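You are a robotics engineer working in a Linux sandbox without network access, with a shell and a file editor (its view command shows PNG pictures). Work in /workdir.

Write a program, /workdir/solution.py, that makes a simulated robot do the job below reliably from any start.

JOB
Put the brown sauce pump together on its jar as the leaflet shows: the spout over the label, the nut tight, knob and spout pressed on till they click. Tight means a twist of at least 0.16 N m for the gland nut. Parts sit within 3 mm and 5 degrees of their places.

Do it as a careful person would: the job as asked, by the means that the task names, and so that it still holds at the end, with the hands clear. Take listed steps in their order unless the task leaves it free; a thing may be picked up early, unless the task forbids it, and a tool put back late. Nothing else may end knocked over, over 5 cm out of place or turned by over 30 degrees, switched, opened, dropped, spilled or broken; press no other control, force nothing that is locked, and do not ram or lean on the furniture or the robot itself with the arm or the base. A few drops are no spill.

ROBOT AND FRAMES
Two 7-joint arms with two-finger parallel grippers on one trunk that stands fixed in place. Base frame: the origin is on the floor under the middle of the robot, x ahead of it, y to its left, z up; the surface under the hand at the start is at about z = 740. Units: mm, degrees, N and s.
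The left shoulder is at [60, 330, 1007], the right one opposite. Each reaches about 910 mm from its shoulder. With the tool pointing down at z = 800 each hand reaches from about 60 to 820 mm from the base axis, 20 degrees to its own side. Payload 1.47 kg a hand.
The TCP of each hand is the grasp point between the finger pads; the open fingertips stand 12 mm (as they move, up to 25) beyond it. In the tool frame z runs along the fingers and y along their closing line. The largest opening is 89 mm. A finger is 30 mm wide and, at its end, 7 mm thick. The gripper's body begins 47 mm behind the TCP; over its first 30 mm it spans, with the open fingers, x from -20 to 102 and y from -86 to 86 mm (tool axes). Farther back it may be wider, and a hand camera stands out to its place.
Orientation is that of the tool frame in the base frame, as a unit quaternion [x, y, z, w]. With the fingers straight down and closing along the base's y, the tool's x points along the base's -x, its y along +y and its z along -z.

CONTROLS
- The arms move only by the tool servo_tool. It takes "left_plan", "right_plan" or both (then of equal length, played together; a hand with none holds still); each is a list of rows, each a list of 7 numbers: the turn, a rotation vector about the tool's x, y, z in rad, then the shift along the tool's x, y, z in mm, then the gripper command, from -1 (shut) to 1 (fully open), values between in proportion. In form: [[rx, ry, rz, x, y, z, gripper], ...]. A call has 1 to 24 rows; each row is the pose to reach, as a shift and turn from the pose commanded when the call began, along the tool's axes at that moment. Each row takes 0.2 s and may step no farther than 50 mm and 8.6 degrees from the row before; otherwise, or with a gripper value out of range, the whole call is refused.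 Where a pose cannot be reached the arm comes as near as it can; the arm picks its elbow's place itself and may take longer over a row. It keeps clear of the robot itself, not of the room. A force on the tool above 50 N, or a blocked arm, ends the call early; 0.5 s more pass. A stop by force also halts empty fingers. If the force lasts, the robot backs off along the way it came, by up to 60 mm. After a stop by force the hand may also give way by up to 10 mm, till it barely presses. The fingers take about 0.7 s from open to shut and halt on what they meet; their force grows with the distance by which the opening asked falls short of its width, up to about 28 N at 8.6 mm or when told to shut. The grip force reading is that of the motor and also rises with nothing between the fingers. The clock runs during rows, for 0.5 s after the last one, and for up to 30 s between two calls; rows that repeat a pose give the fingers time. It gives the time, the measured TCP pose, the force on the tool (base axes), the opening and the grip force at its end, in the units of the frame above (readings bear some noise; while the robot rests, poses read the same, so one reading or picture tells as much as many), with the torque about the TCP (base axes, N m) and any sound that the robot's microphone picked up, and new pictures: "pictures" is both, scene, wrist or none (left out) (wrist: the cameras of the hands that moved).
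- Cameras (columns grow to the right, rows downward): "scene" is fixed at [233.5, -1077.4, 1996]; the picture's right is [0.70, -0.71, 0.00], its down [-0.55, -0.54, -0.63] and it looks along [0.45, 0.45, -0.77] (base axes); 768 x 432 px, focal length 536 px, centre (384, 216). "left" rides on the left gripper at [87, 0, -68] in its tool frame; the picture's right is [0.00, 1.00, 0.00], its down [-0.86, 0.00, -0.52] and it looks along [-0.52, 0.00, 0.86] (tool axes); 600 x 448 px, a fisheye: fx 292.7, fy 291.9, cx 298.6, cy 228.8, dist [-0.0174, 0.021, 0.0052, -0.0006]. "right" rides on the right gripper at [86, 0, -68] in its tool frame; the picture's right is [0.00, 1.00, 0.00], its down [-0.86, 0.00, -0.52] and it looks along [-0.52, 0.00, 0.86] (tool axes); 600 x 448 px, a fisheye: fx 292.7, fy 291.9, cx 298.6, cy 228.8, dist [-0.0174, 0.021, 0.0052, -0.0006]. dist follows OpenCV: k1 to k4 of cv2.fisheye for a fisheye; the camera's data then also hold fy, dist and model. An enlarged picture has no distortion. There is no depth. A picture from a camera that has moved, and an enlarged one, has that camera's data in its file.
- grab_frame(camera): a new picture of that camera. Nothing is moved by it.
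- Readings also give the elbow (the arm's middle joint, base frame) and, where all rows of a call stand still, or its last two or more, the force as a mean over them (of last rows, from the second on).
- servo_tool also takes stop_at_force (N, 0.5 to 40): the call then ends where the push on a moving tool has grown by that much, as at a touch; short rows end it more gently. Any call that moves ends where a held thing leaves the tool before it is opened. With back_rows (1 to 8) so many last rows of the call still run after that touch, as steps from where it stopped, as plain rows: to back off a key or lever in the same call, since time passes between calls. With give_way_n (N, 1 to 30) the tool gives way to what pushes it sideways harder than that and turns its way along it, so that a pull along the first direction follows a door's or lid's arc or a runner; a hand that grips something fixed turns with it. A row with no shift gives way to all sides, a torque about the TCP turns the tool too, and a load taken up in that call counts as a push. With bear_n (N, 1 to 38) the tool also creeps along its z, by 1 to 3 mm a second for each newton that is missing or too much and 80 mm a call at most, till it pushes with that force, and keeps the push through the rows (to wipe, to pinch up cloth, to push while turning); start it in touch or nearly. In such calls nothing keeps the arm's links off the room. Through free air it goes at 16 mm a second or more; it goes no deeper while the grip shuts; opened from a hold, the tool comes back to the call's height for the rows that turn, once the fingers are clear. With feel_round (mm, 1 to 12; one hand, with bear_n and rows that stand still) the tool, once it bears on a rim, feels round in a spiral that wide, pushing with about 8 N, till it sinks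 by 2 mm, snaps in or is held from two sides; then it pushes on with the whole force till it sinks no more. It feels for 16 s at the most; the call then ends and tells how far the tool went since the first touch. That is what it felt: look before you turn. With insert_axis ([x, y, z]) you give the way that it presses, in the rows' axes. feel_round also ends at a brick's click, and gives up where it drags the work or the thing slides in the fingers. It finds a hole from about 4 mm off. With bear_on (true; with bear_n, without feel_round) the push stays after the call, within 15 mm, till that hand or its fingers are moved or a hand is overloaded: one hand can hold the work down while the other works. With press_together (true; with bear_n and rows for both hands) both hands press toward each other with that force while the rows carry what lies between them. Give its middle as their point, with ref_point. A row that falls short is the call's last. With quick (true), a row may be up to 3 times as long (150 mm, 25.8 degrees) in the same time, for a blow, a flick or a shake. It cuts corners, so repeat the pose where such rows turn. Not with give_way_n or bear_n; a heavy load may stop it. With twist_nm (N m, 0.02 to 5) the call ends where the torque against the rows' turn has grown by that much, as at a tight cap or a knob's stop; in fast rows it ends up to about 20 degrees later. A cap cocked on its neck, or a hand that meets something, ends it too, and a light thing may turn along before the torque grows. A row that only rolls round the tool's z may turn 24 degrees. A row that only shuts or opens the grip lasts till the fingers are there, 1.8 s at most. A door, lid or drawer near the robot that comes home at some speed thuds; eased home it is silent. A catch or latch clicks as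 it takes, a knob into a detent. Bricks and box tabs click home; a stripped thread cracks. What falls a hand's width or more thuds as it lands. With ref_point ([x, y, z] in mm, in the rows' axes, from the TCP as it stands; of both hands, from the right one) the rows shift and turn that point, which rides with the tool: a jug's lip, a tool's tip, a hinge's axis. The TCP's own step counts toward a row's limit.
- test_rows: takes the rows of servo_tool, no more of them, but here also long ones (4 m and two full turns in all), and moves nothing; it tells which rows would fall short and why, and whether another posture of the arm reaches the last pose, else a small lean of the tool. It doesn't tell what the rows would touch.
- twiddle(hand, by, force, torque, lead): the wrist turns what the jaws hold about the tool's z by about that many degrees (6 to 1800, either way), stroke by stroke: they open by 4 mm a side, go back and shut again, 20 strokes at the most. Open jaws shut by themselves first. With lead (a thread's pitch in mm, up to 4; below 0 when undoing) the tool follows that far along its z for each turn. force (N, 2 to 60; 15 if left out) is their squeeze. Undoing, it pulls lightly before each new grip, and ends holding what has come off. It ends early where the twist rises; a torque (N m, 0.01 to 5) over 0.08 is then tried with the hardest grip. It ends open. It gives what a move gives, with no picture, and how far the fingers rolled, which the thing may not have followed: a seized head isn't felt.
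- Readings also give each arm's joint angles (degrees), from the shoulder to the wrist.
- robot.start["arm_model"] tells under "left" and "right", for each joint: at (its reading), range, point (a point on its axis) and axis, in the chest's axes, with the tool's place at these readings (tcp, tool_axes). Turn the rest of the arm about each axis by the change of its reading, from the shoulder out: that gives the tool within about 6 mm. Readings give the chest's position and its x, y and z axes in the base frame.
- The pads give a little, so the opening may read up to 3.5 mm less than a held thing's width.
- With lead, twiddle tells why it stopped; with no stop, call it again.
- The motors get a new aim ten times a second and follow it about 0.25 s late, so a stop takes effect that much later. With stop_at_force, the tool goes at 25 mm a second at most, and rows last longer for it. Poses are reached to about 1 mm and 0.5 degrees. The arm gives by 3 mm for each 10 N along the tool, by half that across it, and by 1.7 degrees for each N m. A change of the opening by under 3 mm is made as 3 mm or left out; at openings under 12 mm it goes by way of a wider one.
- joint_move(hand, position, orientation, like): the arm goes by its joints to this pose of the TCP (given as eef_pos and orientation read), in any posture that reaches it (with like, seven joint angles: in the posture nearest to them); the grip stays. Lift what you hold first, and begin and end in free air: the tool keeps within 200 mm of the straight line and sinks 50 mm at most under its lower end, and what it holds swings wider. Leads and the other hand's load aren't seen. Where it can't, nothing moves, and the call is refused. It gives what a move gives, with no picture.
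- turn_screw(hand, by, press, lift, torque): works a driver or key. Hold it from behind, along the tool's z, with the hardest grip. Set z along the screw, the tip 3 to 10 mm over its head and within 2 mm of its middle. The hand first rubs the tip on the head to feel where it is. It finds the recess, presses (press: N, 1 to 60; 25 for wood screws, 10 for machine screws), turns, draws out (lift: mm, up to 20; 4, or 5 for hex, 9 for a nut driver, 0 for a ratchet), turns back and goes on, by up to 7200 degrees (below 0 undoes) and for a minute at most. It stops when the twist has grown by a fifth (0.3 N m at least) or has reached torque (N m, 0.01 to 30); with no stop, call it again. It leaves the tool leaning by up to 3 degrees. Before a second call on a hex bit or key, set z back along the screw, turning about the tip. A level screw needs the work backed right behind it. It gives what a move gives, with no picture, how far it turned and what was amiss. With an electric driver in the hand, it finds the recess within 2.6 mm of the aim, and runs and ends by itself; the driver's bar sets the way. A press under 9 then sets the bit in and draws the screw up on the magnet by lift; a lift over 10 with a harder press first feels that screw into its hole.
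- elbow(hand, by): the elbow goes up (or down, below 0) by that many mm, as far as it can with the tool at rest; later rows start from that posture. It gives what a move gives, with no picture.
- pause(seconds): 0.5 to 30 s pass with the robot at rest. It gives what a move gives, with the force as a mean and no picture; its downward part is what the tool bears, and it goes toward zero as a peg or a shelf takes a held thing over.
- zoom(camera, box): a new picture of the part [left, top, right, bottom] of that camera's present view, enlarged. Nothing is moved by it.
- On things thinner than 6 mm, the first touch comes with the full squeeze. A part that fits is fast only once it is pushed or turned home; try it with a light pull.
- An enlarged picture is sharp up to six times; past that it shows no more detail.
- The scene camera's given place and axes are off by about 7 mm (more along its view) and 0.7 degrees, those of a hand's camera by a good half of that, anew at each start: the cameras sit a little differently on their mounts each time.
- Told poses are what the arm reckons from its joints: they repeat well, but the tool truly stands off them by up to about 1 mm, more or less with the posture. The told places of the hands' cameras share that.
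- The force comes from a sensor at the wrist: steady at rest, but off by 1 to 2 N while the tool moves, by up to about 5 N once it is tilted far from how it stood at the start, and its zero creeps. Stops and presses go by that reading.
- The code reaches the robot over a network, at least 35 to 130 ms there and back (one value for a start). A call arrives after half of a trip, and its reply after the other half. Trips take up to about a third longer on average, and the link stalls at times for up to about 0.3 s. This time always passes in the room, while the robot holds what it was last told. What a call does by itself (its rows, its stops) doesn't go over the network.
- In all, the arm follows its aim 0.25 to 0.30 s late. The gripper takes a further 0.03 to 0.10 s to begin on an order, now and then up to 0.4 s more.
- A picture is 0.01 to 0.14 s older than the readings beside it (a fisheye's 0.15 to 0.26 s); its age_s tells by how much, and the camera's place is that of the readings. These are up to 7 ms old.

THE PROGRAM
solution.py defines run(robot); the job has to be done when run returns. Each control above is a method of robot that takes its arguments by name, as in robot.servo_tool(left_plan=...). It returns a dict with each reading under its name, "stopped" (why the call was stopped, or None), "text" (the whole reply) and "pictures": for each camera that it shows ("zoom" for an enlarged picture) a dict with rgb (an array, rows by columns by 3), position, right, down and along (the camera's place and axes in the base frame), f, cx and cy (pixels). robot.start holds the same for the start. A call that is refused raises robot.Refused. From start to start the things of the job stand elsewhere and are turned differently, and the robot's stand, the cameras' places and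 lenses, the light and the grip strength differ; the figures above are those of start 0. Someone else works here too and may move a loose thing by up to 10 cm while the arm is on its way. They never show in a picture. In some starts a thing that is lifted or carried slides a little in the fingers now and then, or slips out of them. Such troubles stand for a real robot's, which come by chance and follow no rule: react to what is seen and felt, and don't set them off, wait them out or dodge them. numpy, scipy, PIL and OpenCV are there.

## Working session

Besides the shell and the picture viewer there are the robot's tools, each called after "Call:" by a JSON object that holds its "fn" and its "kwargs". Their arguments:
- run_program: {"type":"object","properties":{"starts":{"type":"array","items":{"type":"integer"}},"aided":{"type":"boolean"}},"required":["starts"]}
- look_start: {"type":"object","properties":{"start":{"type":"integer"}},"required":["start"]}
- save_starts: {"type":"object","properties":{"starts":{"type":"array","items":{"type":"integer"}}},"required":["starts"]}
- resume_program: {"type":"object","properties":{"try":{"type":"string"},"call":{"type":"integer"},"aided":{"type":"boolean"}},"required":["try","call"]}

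Start 0 reads:
time: 0.0
left_eef_pos: [419.0, 197.0, 1056.6]
left_orientation: [0.0, 1.0, 0.0, 0.001]
left_force: [0.0, 0.0, 0.0]
left_wrist_torque: [0.0, 0.0, 0.0]
left_grip_width: 88.8
left_grip_force: 0.1
left_joint angles: [38.4, -19.5, -15.2, 121.1, -5.2, 77.8, -154.9]
left_elbow: [28.9, 371.8, 1300.1]
right_eef_pos: [361.0, -151.9, 1083.1]
right_orientation: [0.0, 1.0, 0.0, 0.0]
right_force: [0.0, 0.0, 0.0]
right_wrist_torque: [0.0, 0.0, 0.0]
right_grip_width: 88.8
right_grip_force: 0.1
right_joint angles: [58.9, -27.2, -21.7, 121.7, -9.8, 84.0, -139.5]
right_elbow: [29.9, -418.1, 1289.9]
chest position: [0.1, -0.2, 1006.9]
chest axes: [[1.0, -0.0002, 0.0], [0.0002, 1.0, 0.0], [0.0, 0.0, 1.0]]
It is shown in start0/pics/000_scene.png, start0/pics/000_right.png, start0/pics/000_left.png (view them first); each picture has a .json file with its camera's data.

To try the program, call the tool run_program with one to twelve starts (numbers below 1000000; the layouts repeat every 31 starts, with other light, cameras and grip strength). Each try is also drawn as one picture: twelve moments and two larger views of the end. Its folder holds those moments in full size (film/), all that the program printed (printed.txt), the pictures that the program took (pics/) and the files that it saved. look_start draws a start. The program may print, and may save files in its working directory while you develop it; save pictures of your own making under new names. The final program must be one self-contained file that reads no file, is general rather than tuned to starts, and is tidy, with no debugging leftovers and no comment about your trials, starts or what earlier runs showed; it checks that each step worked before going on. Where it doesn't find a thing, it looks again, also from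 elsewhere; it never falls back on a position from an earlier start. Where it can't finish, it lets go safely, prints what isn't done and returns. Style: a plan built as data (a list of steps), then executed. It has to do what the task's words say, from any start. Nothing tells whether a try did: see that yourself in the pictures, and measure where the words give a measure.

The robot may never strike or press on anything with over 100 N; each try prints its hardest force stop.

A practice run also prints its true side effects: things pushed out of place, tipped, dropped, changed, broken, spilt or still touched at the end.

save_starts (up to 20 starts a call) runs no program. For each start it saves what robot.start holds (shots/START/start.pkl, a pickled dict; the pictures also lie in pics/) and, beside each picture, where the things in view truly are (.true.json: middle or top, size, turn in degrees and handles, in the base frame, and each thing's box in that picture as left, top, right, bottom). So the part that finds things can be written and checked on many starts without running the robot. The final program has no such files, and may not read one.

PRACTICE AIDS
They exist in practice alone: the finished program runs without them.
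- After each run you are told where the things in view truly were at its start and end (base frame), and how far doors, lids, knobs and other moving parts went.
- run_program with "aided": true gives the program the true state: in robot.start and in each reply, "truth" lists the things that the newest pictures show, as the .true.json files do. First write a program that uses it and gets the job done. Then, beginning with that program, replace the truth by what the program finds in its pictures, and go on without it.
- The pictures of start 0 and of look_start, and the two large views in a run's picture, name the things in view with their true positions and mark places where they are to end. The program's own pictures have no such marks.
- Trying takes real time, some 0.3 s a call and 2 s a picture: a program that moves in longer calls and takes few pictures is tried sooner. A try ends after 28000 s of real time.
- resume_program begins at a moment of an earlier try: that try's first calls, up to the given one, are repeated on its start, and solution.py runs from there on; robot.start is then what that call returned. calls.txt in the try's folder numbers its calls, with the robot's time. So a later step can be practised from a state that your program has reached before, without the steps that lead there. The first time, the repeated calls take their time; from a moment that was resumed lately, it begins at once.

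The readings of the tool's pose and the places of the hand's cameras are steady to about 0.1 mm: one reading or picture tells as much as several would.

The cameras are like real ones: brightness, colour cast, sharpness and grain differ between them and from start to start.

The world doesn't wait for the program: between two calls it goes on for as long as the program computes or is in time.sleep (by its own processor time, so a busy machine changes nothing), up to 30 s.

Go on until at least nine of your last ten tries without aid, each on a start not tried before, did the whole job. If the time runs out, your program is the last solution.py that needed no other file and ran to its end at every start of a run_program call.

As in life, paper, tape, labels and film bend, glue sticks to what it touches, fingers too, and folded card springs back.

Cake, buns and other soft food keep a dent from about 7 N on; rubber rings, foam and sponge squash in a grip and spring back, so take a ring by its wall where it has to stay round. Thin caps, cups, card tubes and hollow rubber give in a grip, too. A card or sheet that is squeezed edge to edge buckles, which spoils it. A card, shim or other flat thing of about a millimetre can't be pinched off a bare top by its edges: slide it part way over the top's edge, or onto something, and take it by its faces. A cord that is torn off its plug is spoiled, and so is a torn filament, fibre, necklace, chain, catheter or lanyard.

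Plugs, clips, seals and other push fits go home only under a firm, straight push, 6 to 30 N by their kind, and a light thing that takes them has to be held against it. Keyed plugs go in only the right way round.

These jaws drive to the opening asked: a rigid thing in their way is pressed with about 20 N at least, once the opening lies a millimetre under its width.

```bash
cd /workdir; ls -laR . | head -50; cat start0/pics/*.json; nproc; free -g; python3 -c "import cv2, numpy, scipy; print(cv2.__version__, numpy.__version__, scipy.__version__)"; pip list 2>/dev/null
```

```text
.:
total 16
drwxr-xr-x  4 agent agent 4096 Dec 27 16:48 .
drwxr-xr-x 22 root  root  4096 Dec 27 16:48 ..
drwxr-xr-x  2 agent agent 4096 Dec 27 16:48 pics
drwxr-xr-x  3 agent agent 4096 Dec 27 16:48 start0

./pics:
total 8
drwxr-xr-x 2 agent agent 4096 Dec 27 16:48 .
drwxr-xr-x 4 agent agent 4096 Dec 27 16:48 ..

./start0:
total 12
drwxr-xr-x 3 agent agent 4096 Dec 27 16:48 .
drwxr-xr-x 4 agent agent 4096 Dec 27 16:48 ..
drwxr-xr-x 2 agent agent 4096 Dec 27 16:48 pics

./start0/pics:
total 1348
drwxr-xr-x 2 agent agent   4096 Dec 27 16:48 .
drwxr-xr-x 3 agent agent   4096 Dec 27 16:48 ..
-rw-r--r-- 1 agent agent    270 Jan  1  1970 000_left.json
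-rw-r--r-- 1 agent agent 420337 Jan  1  1970 000_left.png
-rw-r--r-- 1 agent agent    271 Jan  1  1970 000_right.json
-rw-r--r-- 1 agent agent 405191 Jan  1  1970 000_right.png
-rw-r--r-- 1 agent agent    198 Jan  1  1970 000_scene.json
-rw-r--r-- 1 agent agent 531302 Jan  1  1970 000_scene.png
{"position": [333.3, 197.5, 1123.5], "right": [0.0027, 1.0, 0.0003], "down": [0.8546, -0.0025, 0.5193], "along": [0.5194, -0.0011, -0.8546], "f": 292.7, "cx": 298.6, "cy": 228.8, "fy": 291.9, "dist": [-0.0174, 0.021, 0.0052, -0.0006], "model": "fisheye", "age_s": 0.196}{"position": [275.3, -151.4, 1152.3], "right": [0.0027, 1.0, 0.0004], "down": [0.8558, -0.0025, 0.5175], "along": [0.5175, -0.0011, -0.8558], "f": 292.7, "cx": 298.6, "cy": 228.8, "fy": 291.9, "dist": [-0.0174, 0.021, 0.0052, -0.0006], "model": "fisheye", "age_s": 0.229}{"position": [233.5, -1077.4, 1996.0], "right": [0.7019, -0.7123, 0.0], "down": [-0.5505, -0.5425, -0.6345], "along": [0.4519, 0.4453, -0.7729], "f": 535.9, "cx": 384.0, "cy": 216.0, "age_s": 0.019}2
               total        used        free      shared  buff/cache   available
Mem:               3           0           3           0           0           3
Swap:              0           0           0
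4.12.0 2.3.5 1.16.1
```

View /workdir/start0/pics/000_scene.png

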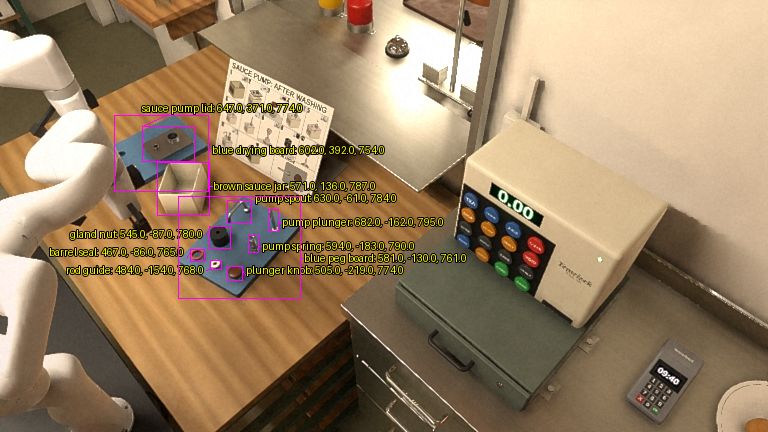

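View /workdir/start0/pics/000_right.png

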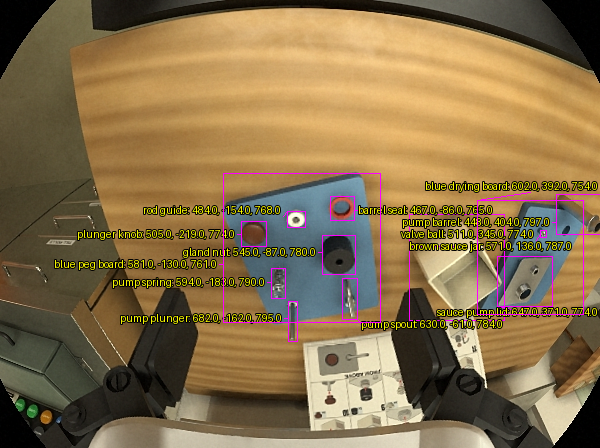

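View /workdir/start0/pics/000_left.png

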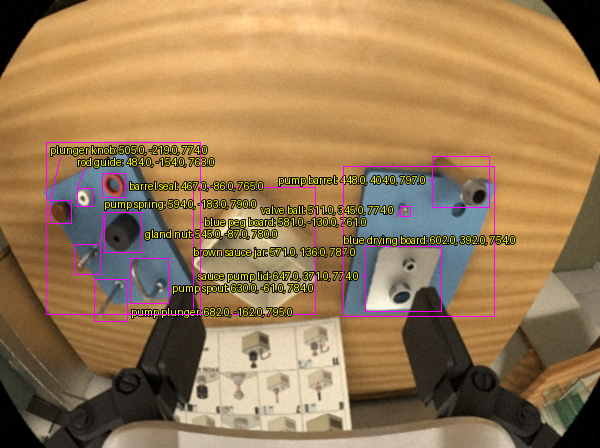

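Call:
{"fn": "save_starts", "kwargs": {"starts": [0,1,2,3,4,5,6,7,8,9,10,11,12,13,14,15,16,17,18,19]}}

```text
shots/0: start.pkl, pics/000_scene.true.json, pics/000_right.true.json, pics/000_left.true.json
shots/1: start.pkl, pics/000_scene.true.json, pics/000_right.true.json, pics/000_left.true.json
shots/2: start.pkl, pics/000_scene.true.json, pics/000_right.true.json, pics/000_left.true.json
shots/3: start.pkl, pics/000_scene.true.json, pics/000_right.true.json, pics/000_left.true.json
shots/4: start.pkl, pics/000_scene.true.json, pics/000_right.true.json, pics/000_left.true.json
shots/5: start.pkl, pics/000_scene.true.json, pics/000_right.true.json, pics/000_left.true.json
shots/6: start.pkl, pics/000_scene.true.json, pics/000_right.true.json, pics/000_left.true.json
shots/7: start.pkl, pics/000_scene.true.json, pics/000_right.true.json, pics/000_left.true.json
shots/8: start.pkl, pics/000_scene.true.json, pics/000_right.true.json, pics/000_left.true.json
shots/9: start.pkl, pics/000_scene.true.json, pics/000_right.true.json, pics/000_left.true.json
shots/10: start.pkl, pics/000_scene.true.json, pics/000_right.true.json, pics/000_left.true.json
shots/11: start.pkl, pics/000_scene.true.json, pics/000_right.true.json, pics/000_left.true.json
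shots/12: start.pkl, pics/000_scene.true.json, pics/000_right.true.json, pics/000_left.true.json
shots/13: start.pkl, pics/000_scene.true.json, pics/000_right.true.json, pics/000_left.true.json
shots/14: start.pkl, pics/000_scene.true.json, pics/000_right.true.json, pics/000_left.true.json
shots/15: start.pkl, pics/000_scene.true.json, pics/000_right.true.json, pics/000_left.true.json
shots/16: start.pkl, pics/000_scene.true.json, pics/000_right.true.json, pics/000_left.true.json
shots/17: start.pkl, pics/000_scene.true.json, pics/000_right.true.json, pics/000_left.true.json
shots/18: start.pkl, pics/000_scene.true.json, pics/000_right.true.json, pics/000_left.true.json
shots/19: start.pkl, pics/000_scene.true.json, pics/000_right.true.json, pics/000_left.true.json
```

```bash
cd /workdir; cat > solution.py <<'EOF'
import numpy as np, pickle
from PIL import Image
def run(robot):
    print(robot.start.keys())
    print(robot.start.get("text"))
    print(robot.start.get("truth"))
    print(robot.start["arm_model"])
    print([m for m in dir(robot) if not m.startswith('_')])
    r = robot.zoom(camera="scene", box=[205,50,345,200])
    print(r["text"])
    r = robot.zoom(camera="scene", box=[170,190,310,305])
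    r = robot.zoom(camera="scene", box=[100,100,230,220])
    r = robot.zoom(camera="right", box=[220,170,385,345])
    r = robot.zoom(camera="left", box=[340,150,500,320])
    r = robot.zoom(camera="right", box=[300,330,450,430])
    print(r["text"])
    print({k:v for k,v in r["pictures"]["zoom"].items() if k!='rgb'})
EOF
```

```text
(no output)
```

Call:
{"fn": "run_program", "kwargs": {"starts": [0], "aided": true}}

```text
start 0: the program ran to its end; ended at 1 s after 6 calls; force stops 0; side effects: none; picture: runs/002_start0/film.png
truly, at the start (base frame, mm): brown sauce jar middle [571.0, 136.0, 787.0], turned 135.0 degrees; sauce pump lid middle [647.0, 371.0, 774.0], turned -92.0 degrees; barrel seal middle [467.0, -86.0, 765.0], turned -76.0 degrees; pump barrel middle [448.0, 404.0, 797.0], turned 165.0 degrees; valve ball middle [511.0, 345.0, 774.0], turned -92.0 degrees; pump spring middle [594.0, -183.0, 790.0], turned -76.0 degrees; pump plunger middle [682.0, -162.0, 795.0], turned -76.0 degrees; rod guide middle [484.0, -154.0, 768.0], turned -76.0 degrees; gland nut middle [545.0, -87.0, 780.0], turned -76.0 degrees; plunger knob middle [505.0, -219.0, 774.0], turned -76.0 degrees; pump spout middle [630.0, -61.0, 784.0], turned -76.0 degrees; blue peg board middle [581.0, -130.0, 761.0], turned -76.0 degrees; blue drying board middle [602.0, 392.0, 754.0], turned -92.0 degrees
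truly, at the end (base frame, mm): brown sauce jar middle [571.0, 136.0, 787.0], turned 135.0 degrees; sauce pump lid middle [647.0, 371.0, 774.0], turned -92.0 degrees; barrel seal middle [467.0, -86.0, 765.0], turned -76.0 degrees; pump barrel middle [448.0, 404.0, 797.0], turned 165.0 degrees; valve ball middle [511.0, 345.0, 774.0], turned -92.0 degrees; pump spring middle [594.0, -183.0, 790.0], turned -76.0 degrees; pump plunger middle [682.0, -162.0, 795.0], turned -76.0 degrees; rod guide middle [484.0, -154.0, 768.0], turned -76.0 degrees; gland nut middle [545.0, -87.0, 780.0], turned -76.0 degrees; plunger knob middle [505.0, -219.0, 774.0], turned -76.0 degrees; pump spout middle [630.0, -61.0, 784.0], turned -76.0 degrees; blue peg board middle [581.0, -130.0, 761.0], turned -76.0 degrees; blue drying board middle [602.0, 392.0, 754.0], turned -92.0 degrees
entre': [545.0, -87.0, 780.0], 'size': [50.0, 50.0, 40.0], 'yaw': -76.0, 'tilt': 0, 'foot_top_z': [760.0, 800.0]}, {'name': 'plunger knob', 'centre': [505.0, -219.0, 774.0], 'size': [38.0, 38.0, 28.0], 'yaw': -76.0, 'tilt': 0, 'foot_top_z': [760.0, 788.0]}, {'name': 'pump spout', 'centre': [630.0, -61.0, 784.0], 'size': [19.0, 82.0, 78.0], 'yaw': -76.0, 'tilt': 9, 'foot_top_z': [739.0, 829.0]}, {'name': 'blue peg board', 'centre': [581.0, -130.0, 761.0], 'size': [220.0, 280.0, 42.0], 'yaw': -76.0, 'tilt': 0, 'foot_top_z': [740.0, 782.0]}, {'name': 'blue drying board', 'centre': [602.0, 392.0, 754.0], 'size': [220.0, 280.0, 28.0], 'yaw': -92.0, 'tilt': 0, 'foot_top_z': [740.0, 768.0]}]
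{'left': {'at': [38.43, -19.55, -15.23, 121.11, -5.21, 77.78, -154.88], 'range': [[-175.0, 175.0], [-116.0, 118.0], [-175.0, 175.0], [-3.0, 181.0], [-175.0, 175.0], [-95.0, 178.0], [-175.0, 175.0]], 'point': [[60.0, 330.0, 0.0], [60.0, 330.0, 0.0], [-16.8, 390.9, 276.1], [29.2, 372.1, 293.1], [350.0, 229.3, 296.4], [350.0, 229.3, 296.4], [418.9, 197.0, 199.5]], 'axis': [[0.0, 0.0, -1.0], [0.6215, 0.7834, 0.0], [0.2621, -0.2079, -0.9424], [0.4058, 0.9097, -0.0879], [-0.8851, 0.4151, 0.2105], [0.4248, 0.9053, 0.0009], [-0.0016, -0.0003, 1.0]], 'slides': [False, False, False, False, False, False, False], 'tcp': [419.2, 197.1, 49.7], 'tool_axes': [[-1.0, 0.0003, -0.0016], [0.0003, 1.0, 0.0003], [0.0016, 0.0003, -1.0]]}, 'right': {'at': [58.94, -27.25, -21.65, 121.66, -9.76, 84.01, -139.46], 'range': [[-175.0, 175.0], [-116.0, 118.0], [-175.0, 175.0], [-3.0, 181.0], [-175.0, 175.0], [-95.0, 178.0], [-175.0, 175.0]], 'point': [[60.0, -330.0, 0.0], [60.0, -330.0, 0.0], [-9.2, -444.9, 260.5], [29.8, -417.7, 282.8], [303.3, -201.2, 323.0], [303.3, -201.2, 323.0], [361.0, -151.8, 226.0]], 'axis': [[0.0, 0.0, 1.0], [-0.8566, 0.516, 0.0], [-0.2362, -0.3922, 0.8891], [-0.6269, 0.7605, 0.1689], [0.7559, 0.6463, -0.1045], [-0.6498, 0.7601, 0.0002], [-0.0003, 0.0001, -1.0]], 'slides': [False, False, False, False, False, False, False], 'tcp': [361.0, -151.8, 76.2], 'tool_axes': [[-1.0, 0.0001, 0.0003], [0.0001, 1.0, 0.0001], [-0.0003, 0.0001, -1.0]]}}
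['Refused', 'start']
2.88 times; it has an f, cx and cy of its own
2.95 times; it has an f, cx and cy of its own
{'position': array([ 275.3, -151.4, 1152.2]), 'right': array([2.4e-03, 1.0e+00, 3.0e-04]), 'down': array([ 0.8558, -0.0023,  0.5174]), 'along': array([ 0.5174, -0.0011, -0.8558]), 'f': 864.8, 'cx': -4.4, 'cy': -259.4, 'age_s': 0.206}
```

```bash
cd /workdir; ls -R runs/002_start0; cat runs/002_start0/printed.txt | cut -c1-3500; cat runs/002_start0/calls.txt; cat shots/0/pics/000_scene.true.json; echo; cat shots/0/pics/000_left.true.json
```

```text
runs/002_start0:
calls.txt
film
film.png
pics
printed.txt
solution.py

runs/002_start0/film:
00_0s.png
01_0s.png
02_0s.png
03_0s.png
04_0s.png
05_0s.png
06_1s.png
07_1s.png
08_1s.png
09_1s.png
10_1s.png
11_1s.png

runs/002_start0/pics:
000_left.json
000_left.png
000_right.json
000_right.png
000_scene.json
000_scene.png
001_zoom.json
001_zoom.png
002_zoom.json
002_zoom.png
003_zoom.json
003_zoom.png
004_zoom.json
004_zoom.png
005_zoom.json
005_zoom.png
006_zoom.json
006_zoom.png
dict_keys(['stopped', 'text', 'time', 'left_eef_pos', 'left_orientation', 'left_force', 'left_wrist_torque', 'left_grip_width', 'left_grip_force', 'left_joint angles', 'left_elbow', 'right_eef_pos', 'right_orientation', 'right_force', 'right_wrist_torque', 'right_grip_width', 'right_grip_force', 'right_joint angles', 'right_elbow', 'chest position', 'chest axes', 'truth', 'pictures', 'arm_model'])
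time: 0.0
left_eef_pos: [419.0, 197.0, 1056.6]
left_orientation: [0.0, 1.0, 0.0, 0.001]
left_force: [0.0, 0.0, 0.0]
left_wrist_torque: [0.0, 0.0, 0.0]
left_grip_width: 88.8
left_grip_force: 0.1
left_joint angles: [38.4, -19.5, -15.2, 121.1, -5.2, 77.8, -154.9]
left_elbow: [28.9, 371.8, 1300.1]
right_eef_pos: [361.0, -151.9, 1083.1]
right_orientation: [0.0, 1.0, 0.0, 0.0]
right_force: [0.0, 0.0, 0.0]
right_wrist_torque: [0.0, 0.0, 0.0]
right_grip_width: 88.8
right_grip_force: 0.1
right_joint angles: [58.9, -27.2, -21.7, 121.7, -9.8, 84.0, -139.5]
right_elbow: [29.9, -418.1, 1289.9]
chest position: [0.1, -0.2, 1006.9]
chest axes: [[1.0, -0.0002, 0.0], [0.0002, 1.0, 0.0], [0.0, 0.0, 1.0]]
[{'name': 'brown sauce jar', 'centre': [571.0, 136.0, 787.0], 'size': [105.0, 135.0, 95.0], 'yaw': 135.0, 'tilt': 0, 'foot_top_z': [740.0, 835.0]}, {'name': 'sauce pump lid', 'centre': [647.0, 371.0, 774.0], 'size': [109.0, 139.0, 28.0], 'yaw': -92.0, 'tilt': 0, 'foot_top_z': [760.0, 788.0]}, {'name': 'barrel seal', 'centre': [467.0, -86.0, 765.0], 'size': [37.0, 37.0, 11.0], 'yaw': -76.0, 'tilt': 0, 'foot_top_z': [760.0, 771.0]}, {'name': 'pump barrel', 'centre': [448.0, 404.0, 797.0], 'size': [37.0, 37.0, 115.0], 'yaw': 165.0, 'tilt': 0, 'foot_top_z': [740.0, 855.0]}, {'name': 'valve ball', 'centre': [511.0, 345.0, 774.0], 'size': [14.0, 14.0, 14.0], 'yaw': -92.0, 'tilt': 0, 'foot_top_z': [767.0, 781.0]}, {'name': 'pump spring', 'centre': [594.0, -183.0, 790.0], 'size': [18.0, 18.0, 60.0], 'yaw': -76.0, 'tilt': 0, 'foot_top_z': [760.0, 820.0]}, {'name': 'pump plunger', 'centre': [682.0, -162.0, 795.0], 'size': [18.0, 18.0, 99.0], 'yaw': -76.0, 'tilt': 0, 'foot_top_z': [746.0, 845.0]}, {'name': 'rod guide', 'centre': [484.0, -154.0, 768.0], 'size': [26.0, 26.0, 16.0], 'yaw': -76.0, 'tilt':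 0, 'foot_top_z': [760.0, 776.0]}, {'name': 'gland nut', 'centre': [545.0, -87.0, 780.0], 'size': [50.0, 50.0, 40.0], 'yaw': -76.0, 'tilt': 0, 'foot_top_z': [760.0, 800.0]}, {'name': 'plunger knob', 'centre': [505.0, -219.0, 774.0], 'size': [38.0, 38.0, 28.0], 'yaw': -76.0, 'tilt': 0, 'foot_top_z': [760.0, 788.0]}, {'name': 'pump spout', 'centre': [630.0, -61.0, 784.0], 'size': [19.0, 82.0, 78.0], 'yaw': -76.0, 'tilt': 9, 'foot_top_z': [739.0, 829.0]}, {'name': 'blue peg board', 'centre': [581.0, -130.0, 761.0], 'size': [220.0, 280.0, 42.0], 'yaw': -76.0, 'tilt': 0, 'foot_top_z': [740.0, 782.0]}, {'name': 'blue drying board', 'centre': [602.0, 392.0, 754.0], 'size': [220.0, 280.0, 28.0], 'yaw': -92.0, 'tilt': 0, 'foot_top_z': [740.0, 768.0]}]
{'left': {'at': [38.43, -19.55, -15.23, 121.11, -5.21, 77.78, -154.88], 'range': [[-175.0, 175.0], [-116.0, 118.0], [-175.0, 175.0], [-3.0, 181.0], [-175.0, 175.0], [-95.0, 178.0], [-175.0, 175.0]], 'point': [[60.0, 330.0, 0.0], [60.0, 330.0, 0.0], [-16.8, 390.9, 276.1], [29.2, 372.1, 293.1], [350.0, 229.3, 296.4], [350.0, 229.3, 296.4], [418.9, 197.0, 199.5]], 'axis': [[0.0, 0.0, -1.0], [0.6215, 0.7834, 0.0], [0.2621, -0.2079, -0.9424], [0.4058, 0.9097, -0.0879], [-0.8851, 0.4151, 0.2105], [0.4248, 0.9053, 0.0009], [-0.0016, -0.0003, 1.0]], 'slides': [False, False, False, False, False, False, False], 'tcp': [419.2, 197.1, 49.7], 'tool_axes': [[-1.0, 0.0003, -0.0016], [0.0003, 1.0, 0.0003], [0.0016, 0.0003, -1.0]]}, 'right': {'at': [58.94, -27.25, -21.65, 121.66, -9.76, 84.01, -139.46], 'range': [[-175.0, 175.0], [-116.0, 118.0], [-175.0, 175.0], [-3.0, 181.0], [-175.0, 175.0], [-95.0, 178.0], [-175.0, 175.0]], 'point': [[60.0, -330.0, 0.0], [60.0, -330.0, 0.0], [-9.2, -444.9, 260.5], [29.8, -417.7, 282.8], [303.3, -201.2, 323.0], [303.3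, -201.2, 323.0], [361.0, -151.8, 226.0]], 'axis': [[0.0, 0.0, 1.0], [-0.8566, 0.516, 0.0], [-0.2362, -0.3922, 0.8891], [-0.6269, 0.7605, 0.1689], [0.7559, 0.6463, -0.1045], [-0.6498, 0.7601, 0.0002], [-0.0003, 0.0001, -1.0]], 'slides': [False, False, False, False, False, False, False], 'tcp': [361.0, -151.8, 76.2], 'tool_axes': [[-1.0, 0.0001, 0.0003], [0.0001, 1.0, 0.0001], [-0.0003, 0.0001, -1.0]]}}
['Refused', 'start']
2.88 times; it has an f, cx and cy of its own
2.95 times; it has an f, cx and cy of its own
{'position': array([ 275.3, -151.4, 1152.2]), 'right': array([2.4e-03, 1.0e+00, 3.0e-04]), 'down': array([ 0.8558, -0.0023,  0.5174]), 'along': array([ 0.5174, -0.0011, -0.8558]), 'f': 864.8, 'cx': -4.4, 'cy': -259.4, 'age_s': 0.206}
1 0.1 s zoom
2 0.2 s zoom
3 0.3 s zoom
4 0.5 s zoom
5 0.6 s zoom
6 0.7 s zoom
{"time_s": 0.0, "things": [{"name": "brown sauce jar", "centre": [571.0, 136.0, 787.0], "size": [105.0, 135.0, 95.0], "yaw": 135.0, "tilt": 0, "foot_top_z": [740.0, 835.0], "box": [157, 162, 209, 215]}, {"name": "sauce pump lid", "centre": [647.0, 371.0, 774.0], "size": [109.0, 139.0, 28.0], "yaw": -92.0, "tilt": 0, "foot_top_z": [760.0, 788.0], "box": [142, 126, 194, 161]}, {"name": "barrel seal", "centre": [467.0, -86.0, 765.0], "size": [37.0, 37.0, 11.0], "yaw": -76.0, "tilt": 0, "foot_top_z": [760.0, 771.0], "box": [190, 249, 204, 261]}, {"name": "pump barrel", "centre": [448.0, 404.0, 797.0], "size": [37.0, 37.0, 115.0], "yaw": 165.0, "tilt": 0, "foot_top_z": [740.0, 855.0]}, {"name": "valve ball", "centre": [511.0, 345.0, 774.0], "size": [14.0, 14.0, 14.0], "yaw": -92.0, "tilt": 0, "foot_top_z": [767.0, 781.0]}, {"name": "pump spring", "centre": [594.0, -183.0, 790.0], "size": [18.0, 18.0, 60.0], "yaw": -76.0, "tilt": 0, "foot_top_z": [760.0, 820.0],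 "box": [248, 235, 258, 252]}, {"name": "pump plunger", "centre": [682.0, -162.0, 795.0], "size": [18.0, 18.0, 99.0], "yaw": -76.0, "tilt": 0, "foot_top_z": [746.0, 845.0], "box": [268, 209, 278, 231]}, {"name": "rod guide", "centre": [484.0, -154.0, 768.0], "size": [26.0, 26.0, 16.0], "yaw": -76.0, "tilt": 0, "foot_top_z": [760.0, 776.0], "box": [210, 260, 221, 269]}, {"name": "gland nut", "centre": [545.0, -87.0, 780.0], "size": [50.0, 50.0, 40.0], "yaw": -76.0, "tilt": 0, "foot_top_z": [760.0, 800.0], "box": [209, 226, 230, 248]}, {"name": "plunger knob", "centre": [505.0, -219.0, 774.0], "size": [38.0, 38.0, 28.0], "yaw": -76.0, "tilt": 0, "foot_top_z": [760.0, 788.0], "box": [227, 266, 242, 280]}, {"name": "pump spout", "centre": [630.0, -61.0, 784.0], "size": [19.0, 82.0, 78.0], "yaw": -76.0, "tilt": 9, "foot_top_z": [739.0, 829.0], "box": [227, 200, 251, 223]}, {"name": "blue peg board", "centre": [581.0, -130.0, 761.0], "size": [220.0, 280.0, 42.0], "yaw": -76.0, "tilt": 0, "foot_top_z": [740.0, 782.0], "box": [178, 196, 300, 298]}, {"name": "blue drying board", "centre": [602.0, 392.0, 754.0], "size": [220.0, 280.0, 28.0], "yaw": -92.0, "tilt": 0, "foot_top_z": [740.0, 768.0], "box": [114, 115, 208, 191]}]}
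{"time_s": 0.0, "things": [{"name": "brown sauce jar", "centre": [571.0, 136.0, 787.0], "size": [105.0, 135.0, 95.0], "yaw": 135.0, "tilt": 0, "foot_top_z": [740.0, 835.0], "box": [193, 187, 315, 314]}, {"name": "sauce pump lid", "centre": [647.0, 371.0, 774.0], "size": [109.0, 139.0, 28.0], "yaw": -92.0, "tilt": 0, "foot_top_z": [760.0, 788.0], "box": [365, 246, 441, 311]}, {"name": "barrel seal", "centre": [467.0, -86.0, 765.0], "size": [37.0, 37.0, 11.0], "yaw": -76.0, "tilt": 0, "foot_top_z": [760.0, 771.0], "box": [102, 173, 125, 197]}, {"name": "pump barrel", "centre": [448.0, 404.0, 797.0], "size": [37.0, 37.0, 115.0], "yaw": 165.0, "tilt": 0, "foot_top_z": [740.0, 855.0], "box": [432, 156, 489, 207]}, {"name": "valve ball", "centre": [511.0, 345.0, 774.0], "size": [14.0, 14.0, 14.0], "yaw": -92.0, "tilt": 0, "foot_top_z": [767.0, 781.0], "box": [400, 206, 410, 216]}, {"name": "pump spring", "centre": [594.0, -183.0, 790.0], "size": [18.0, 18.0, 60.0], "yaw": -76.0, "tilt": 0, "foot_top_z": [760.0, 820.0], "box": [74, 244, 100, 274]}, {"name": "pump plunger", "centre": [682.0, -162.0, 795.0], "size": [18.0, 18.0, 99.0], "yaw": -76.0, "tilt": 0, "foot_top_z": [746.0, 845.0], "box": [94, 279, 127, 321]}, {"name": "rod guide", "centre": [484.0, -154.0, 768.0], "size": [26.0, 26.0, 16.0], "yaw": -76.0, "tilt": 0, "foot_top_z": [760.0, 776.0], "box": [77, 188, 92, 206]}, {"name": "gland nut", "centre": [545.0, -87.0, 780.0], "size": [50.0, 50.0, 40.0], "yaw": -76.0, "tilt": 0, "foot_top_z": [760.0, 800.0], "box": [104, 212, 141, 252]}, {"name": "plunger knob", "centre": [505.0, -219.0, 774.0], "size": [38.0, 38.0, 28.0], "yaw": -76.0, "tilt": 0, "foot_top_z": [760.0, 788.0], "box": [50, 200, 71, 223]}, {"name": "pump spout", "centre": [630.0, -61.0, 784.0], "size": [19.0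, 82.0, 78.0], "yaw": -76.0, "tilt": 9, "foot_top_z": [739.0, 829.0], "box": [130, 258, 168, 303]}, {"name": "blue peg board", "centre": [581.0, -130.0, 761.0], "size": [220.0, 280.0, 42.0], "yaw": -76.0, "tilt": 0, "foot_top_z": [740.0, 782.0], "box": [46, 142, 200, 314]}, {"name": "blue drying board", "centre": [602.0, 392.0, 754.0], "size": [220.0, 280.0, 28.0], "yaw": -92.0, "tilt": 0, "foot_top_z": [740.0, 768.0], "box": [343, 166, 494, 316]}]}
```

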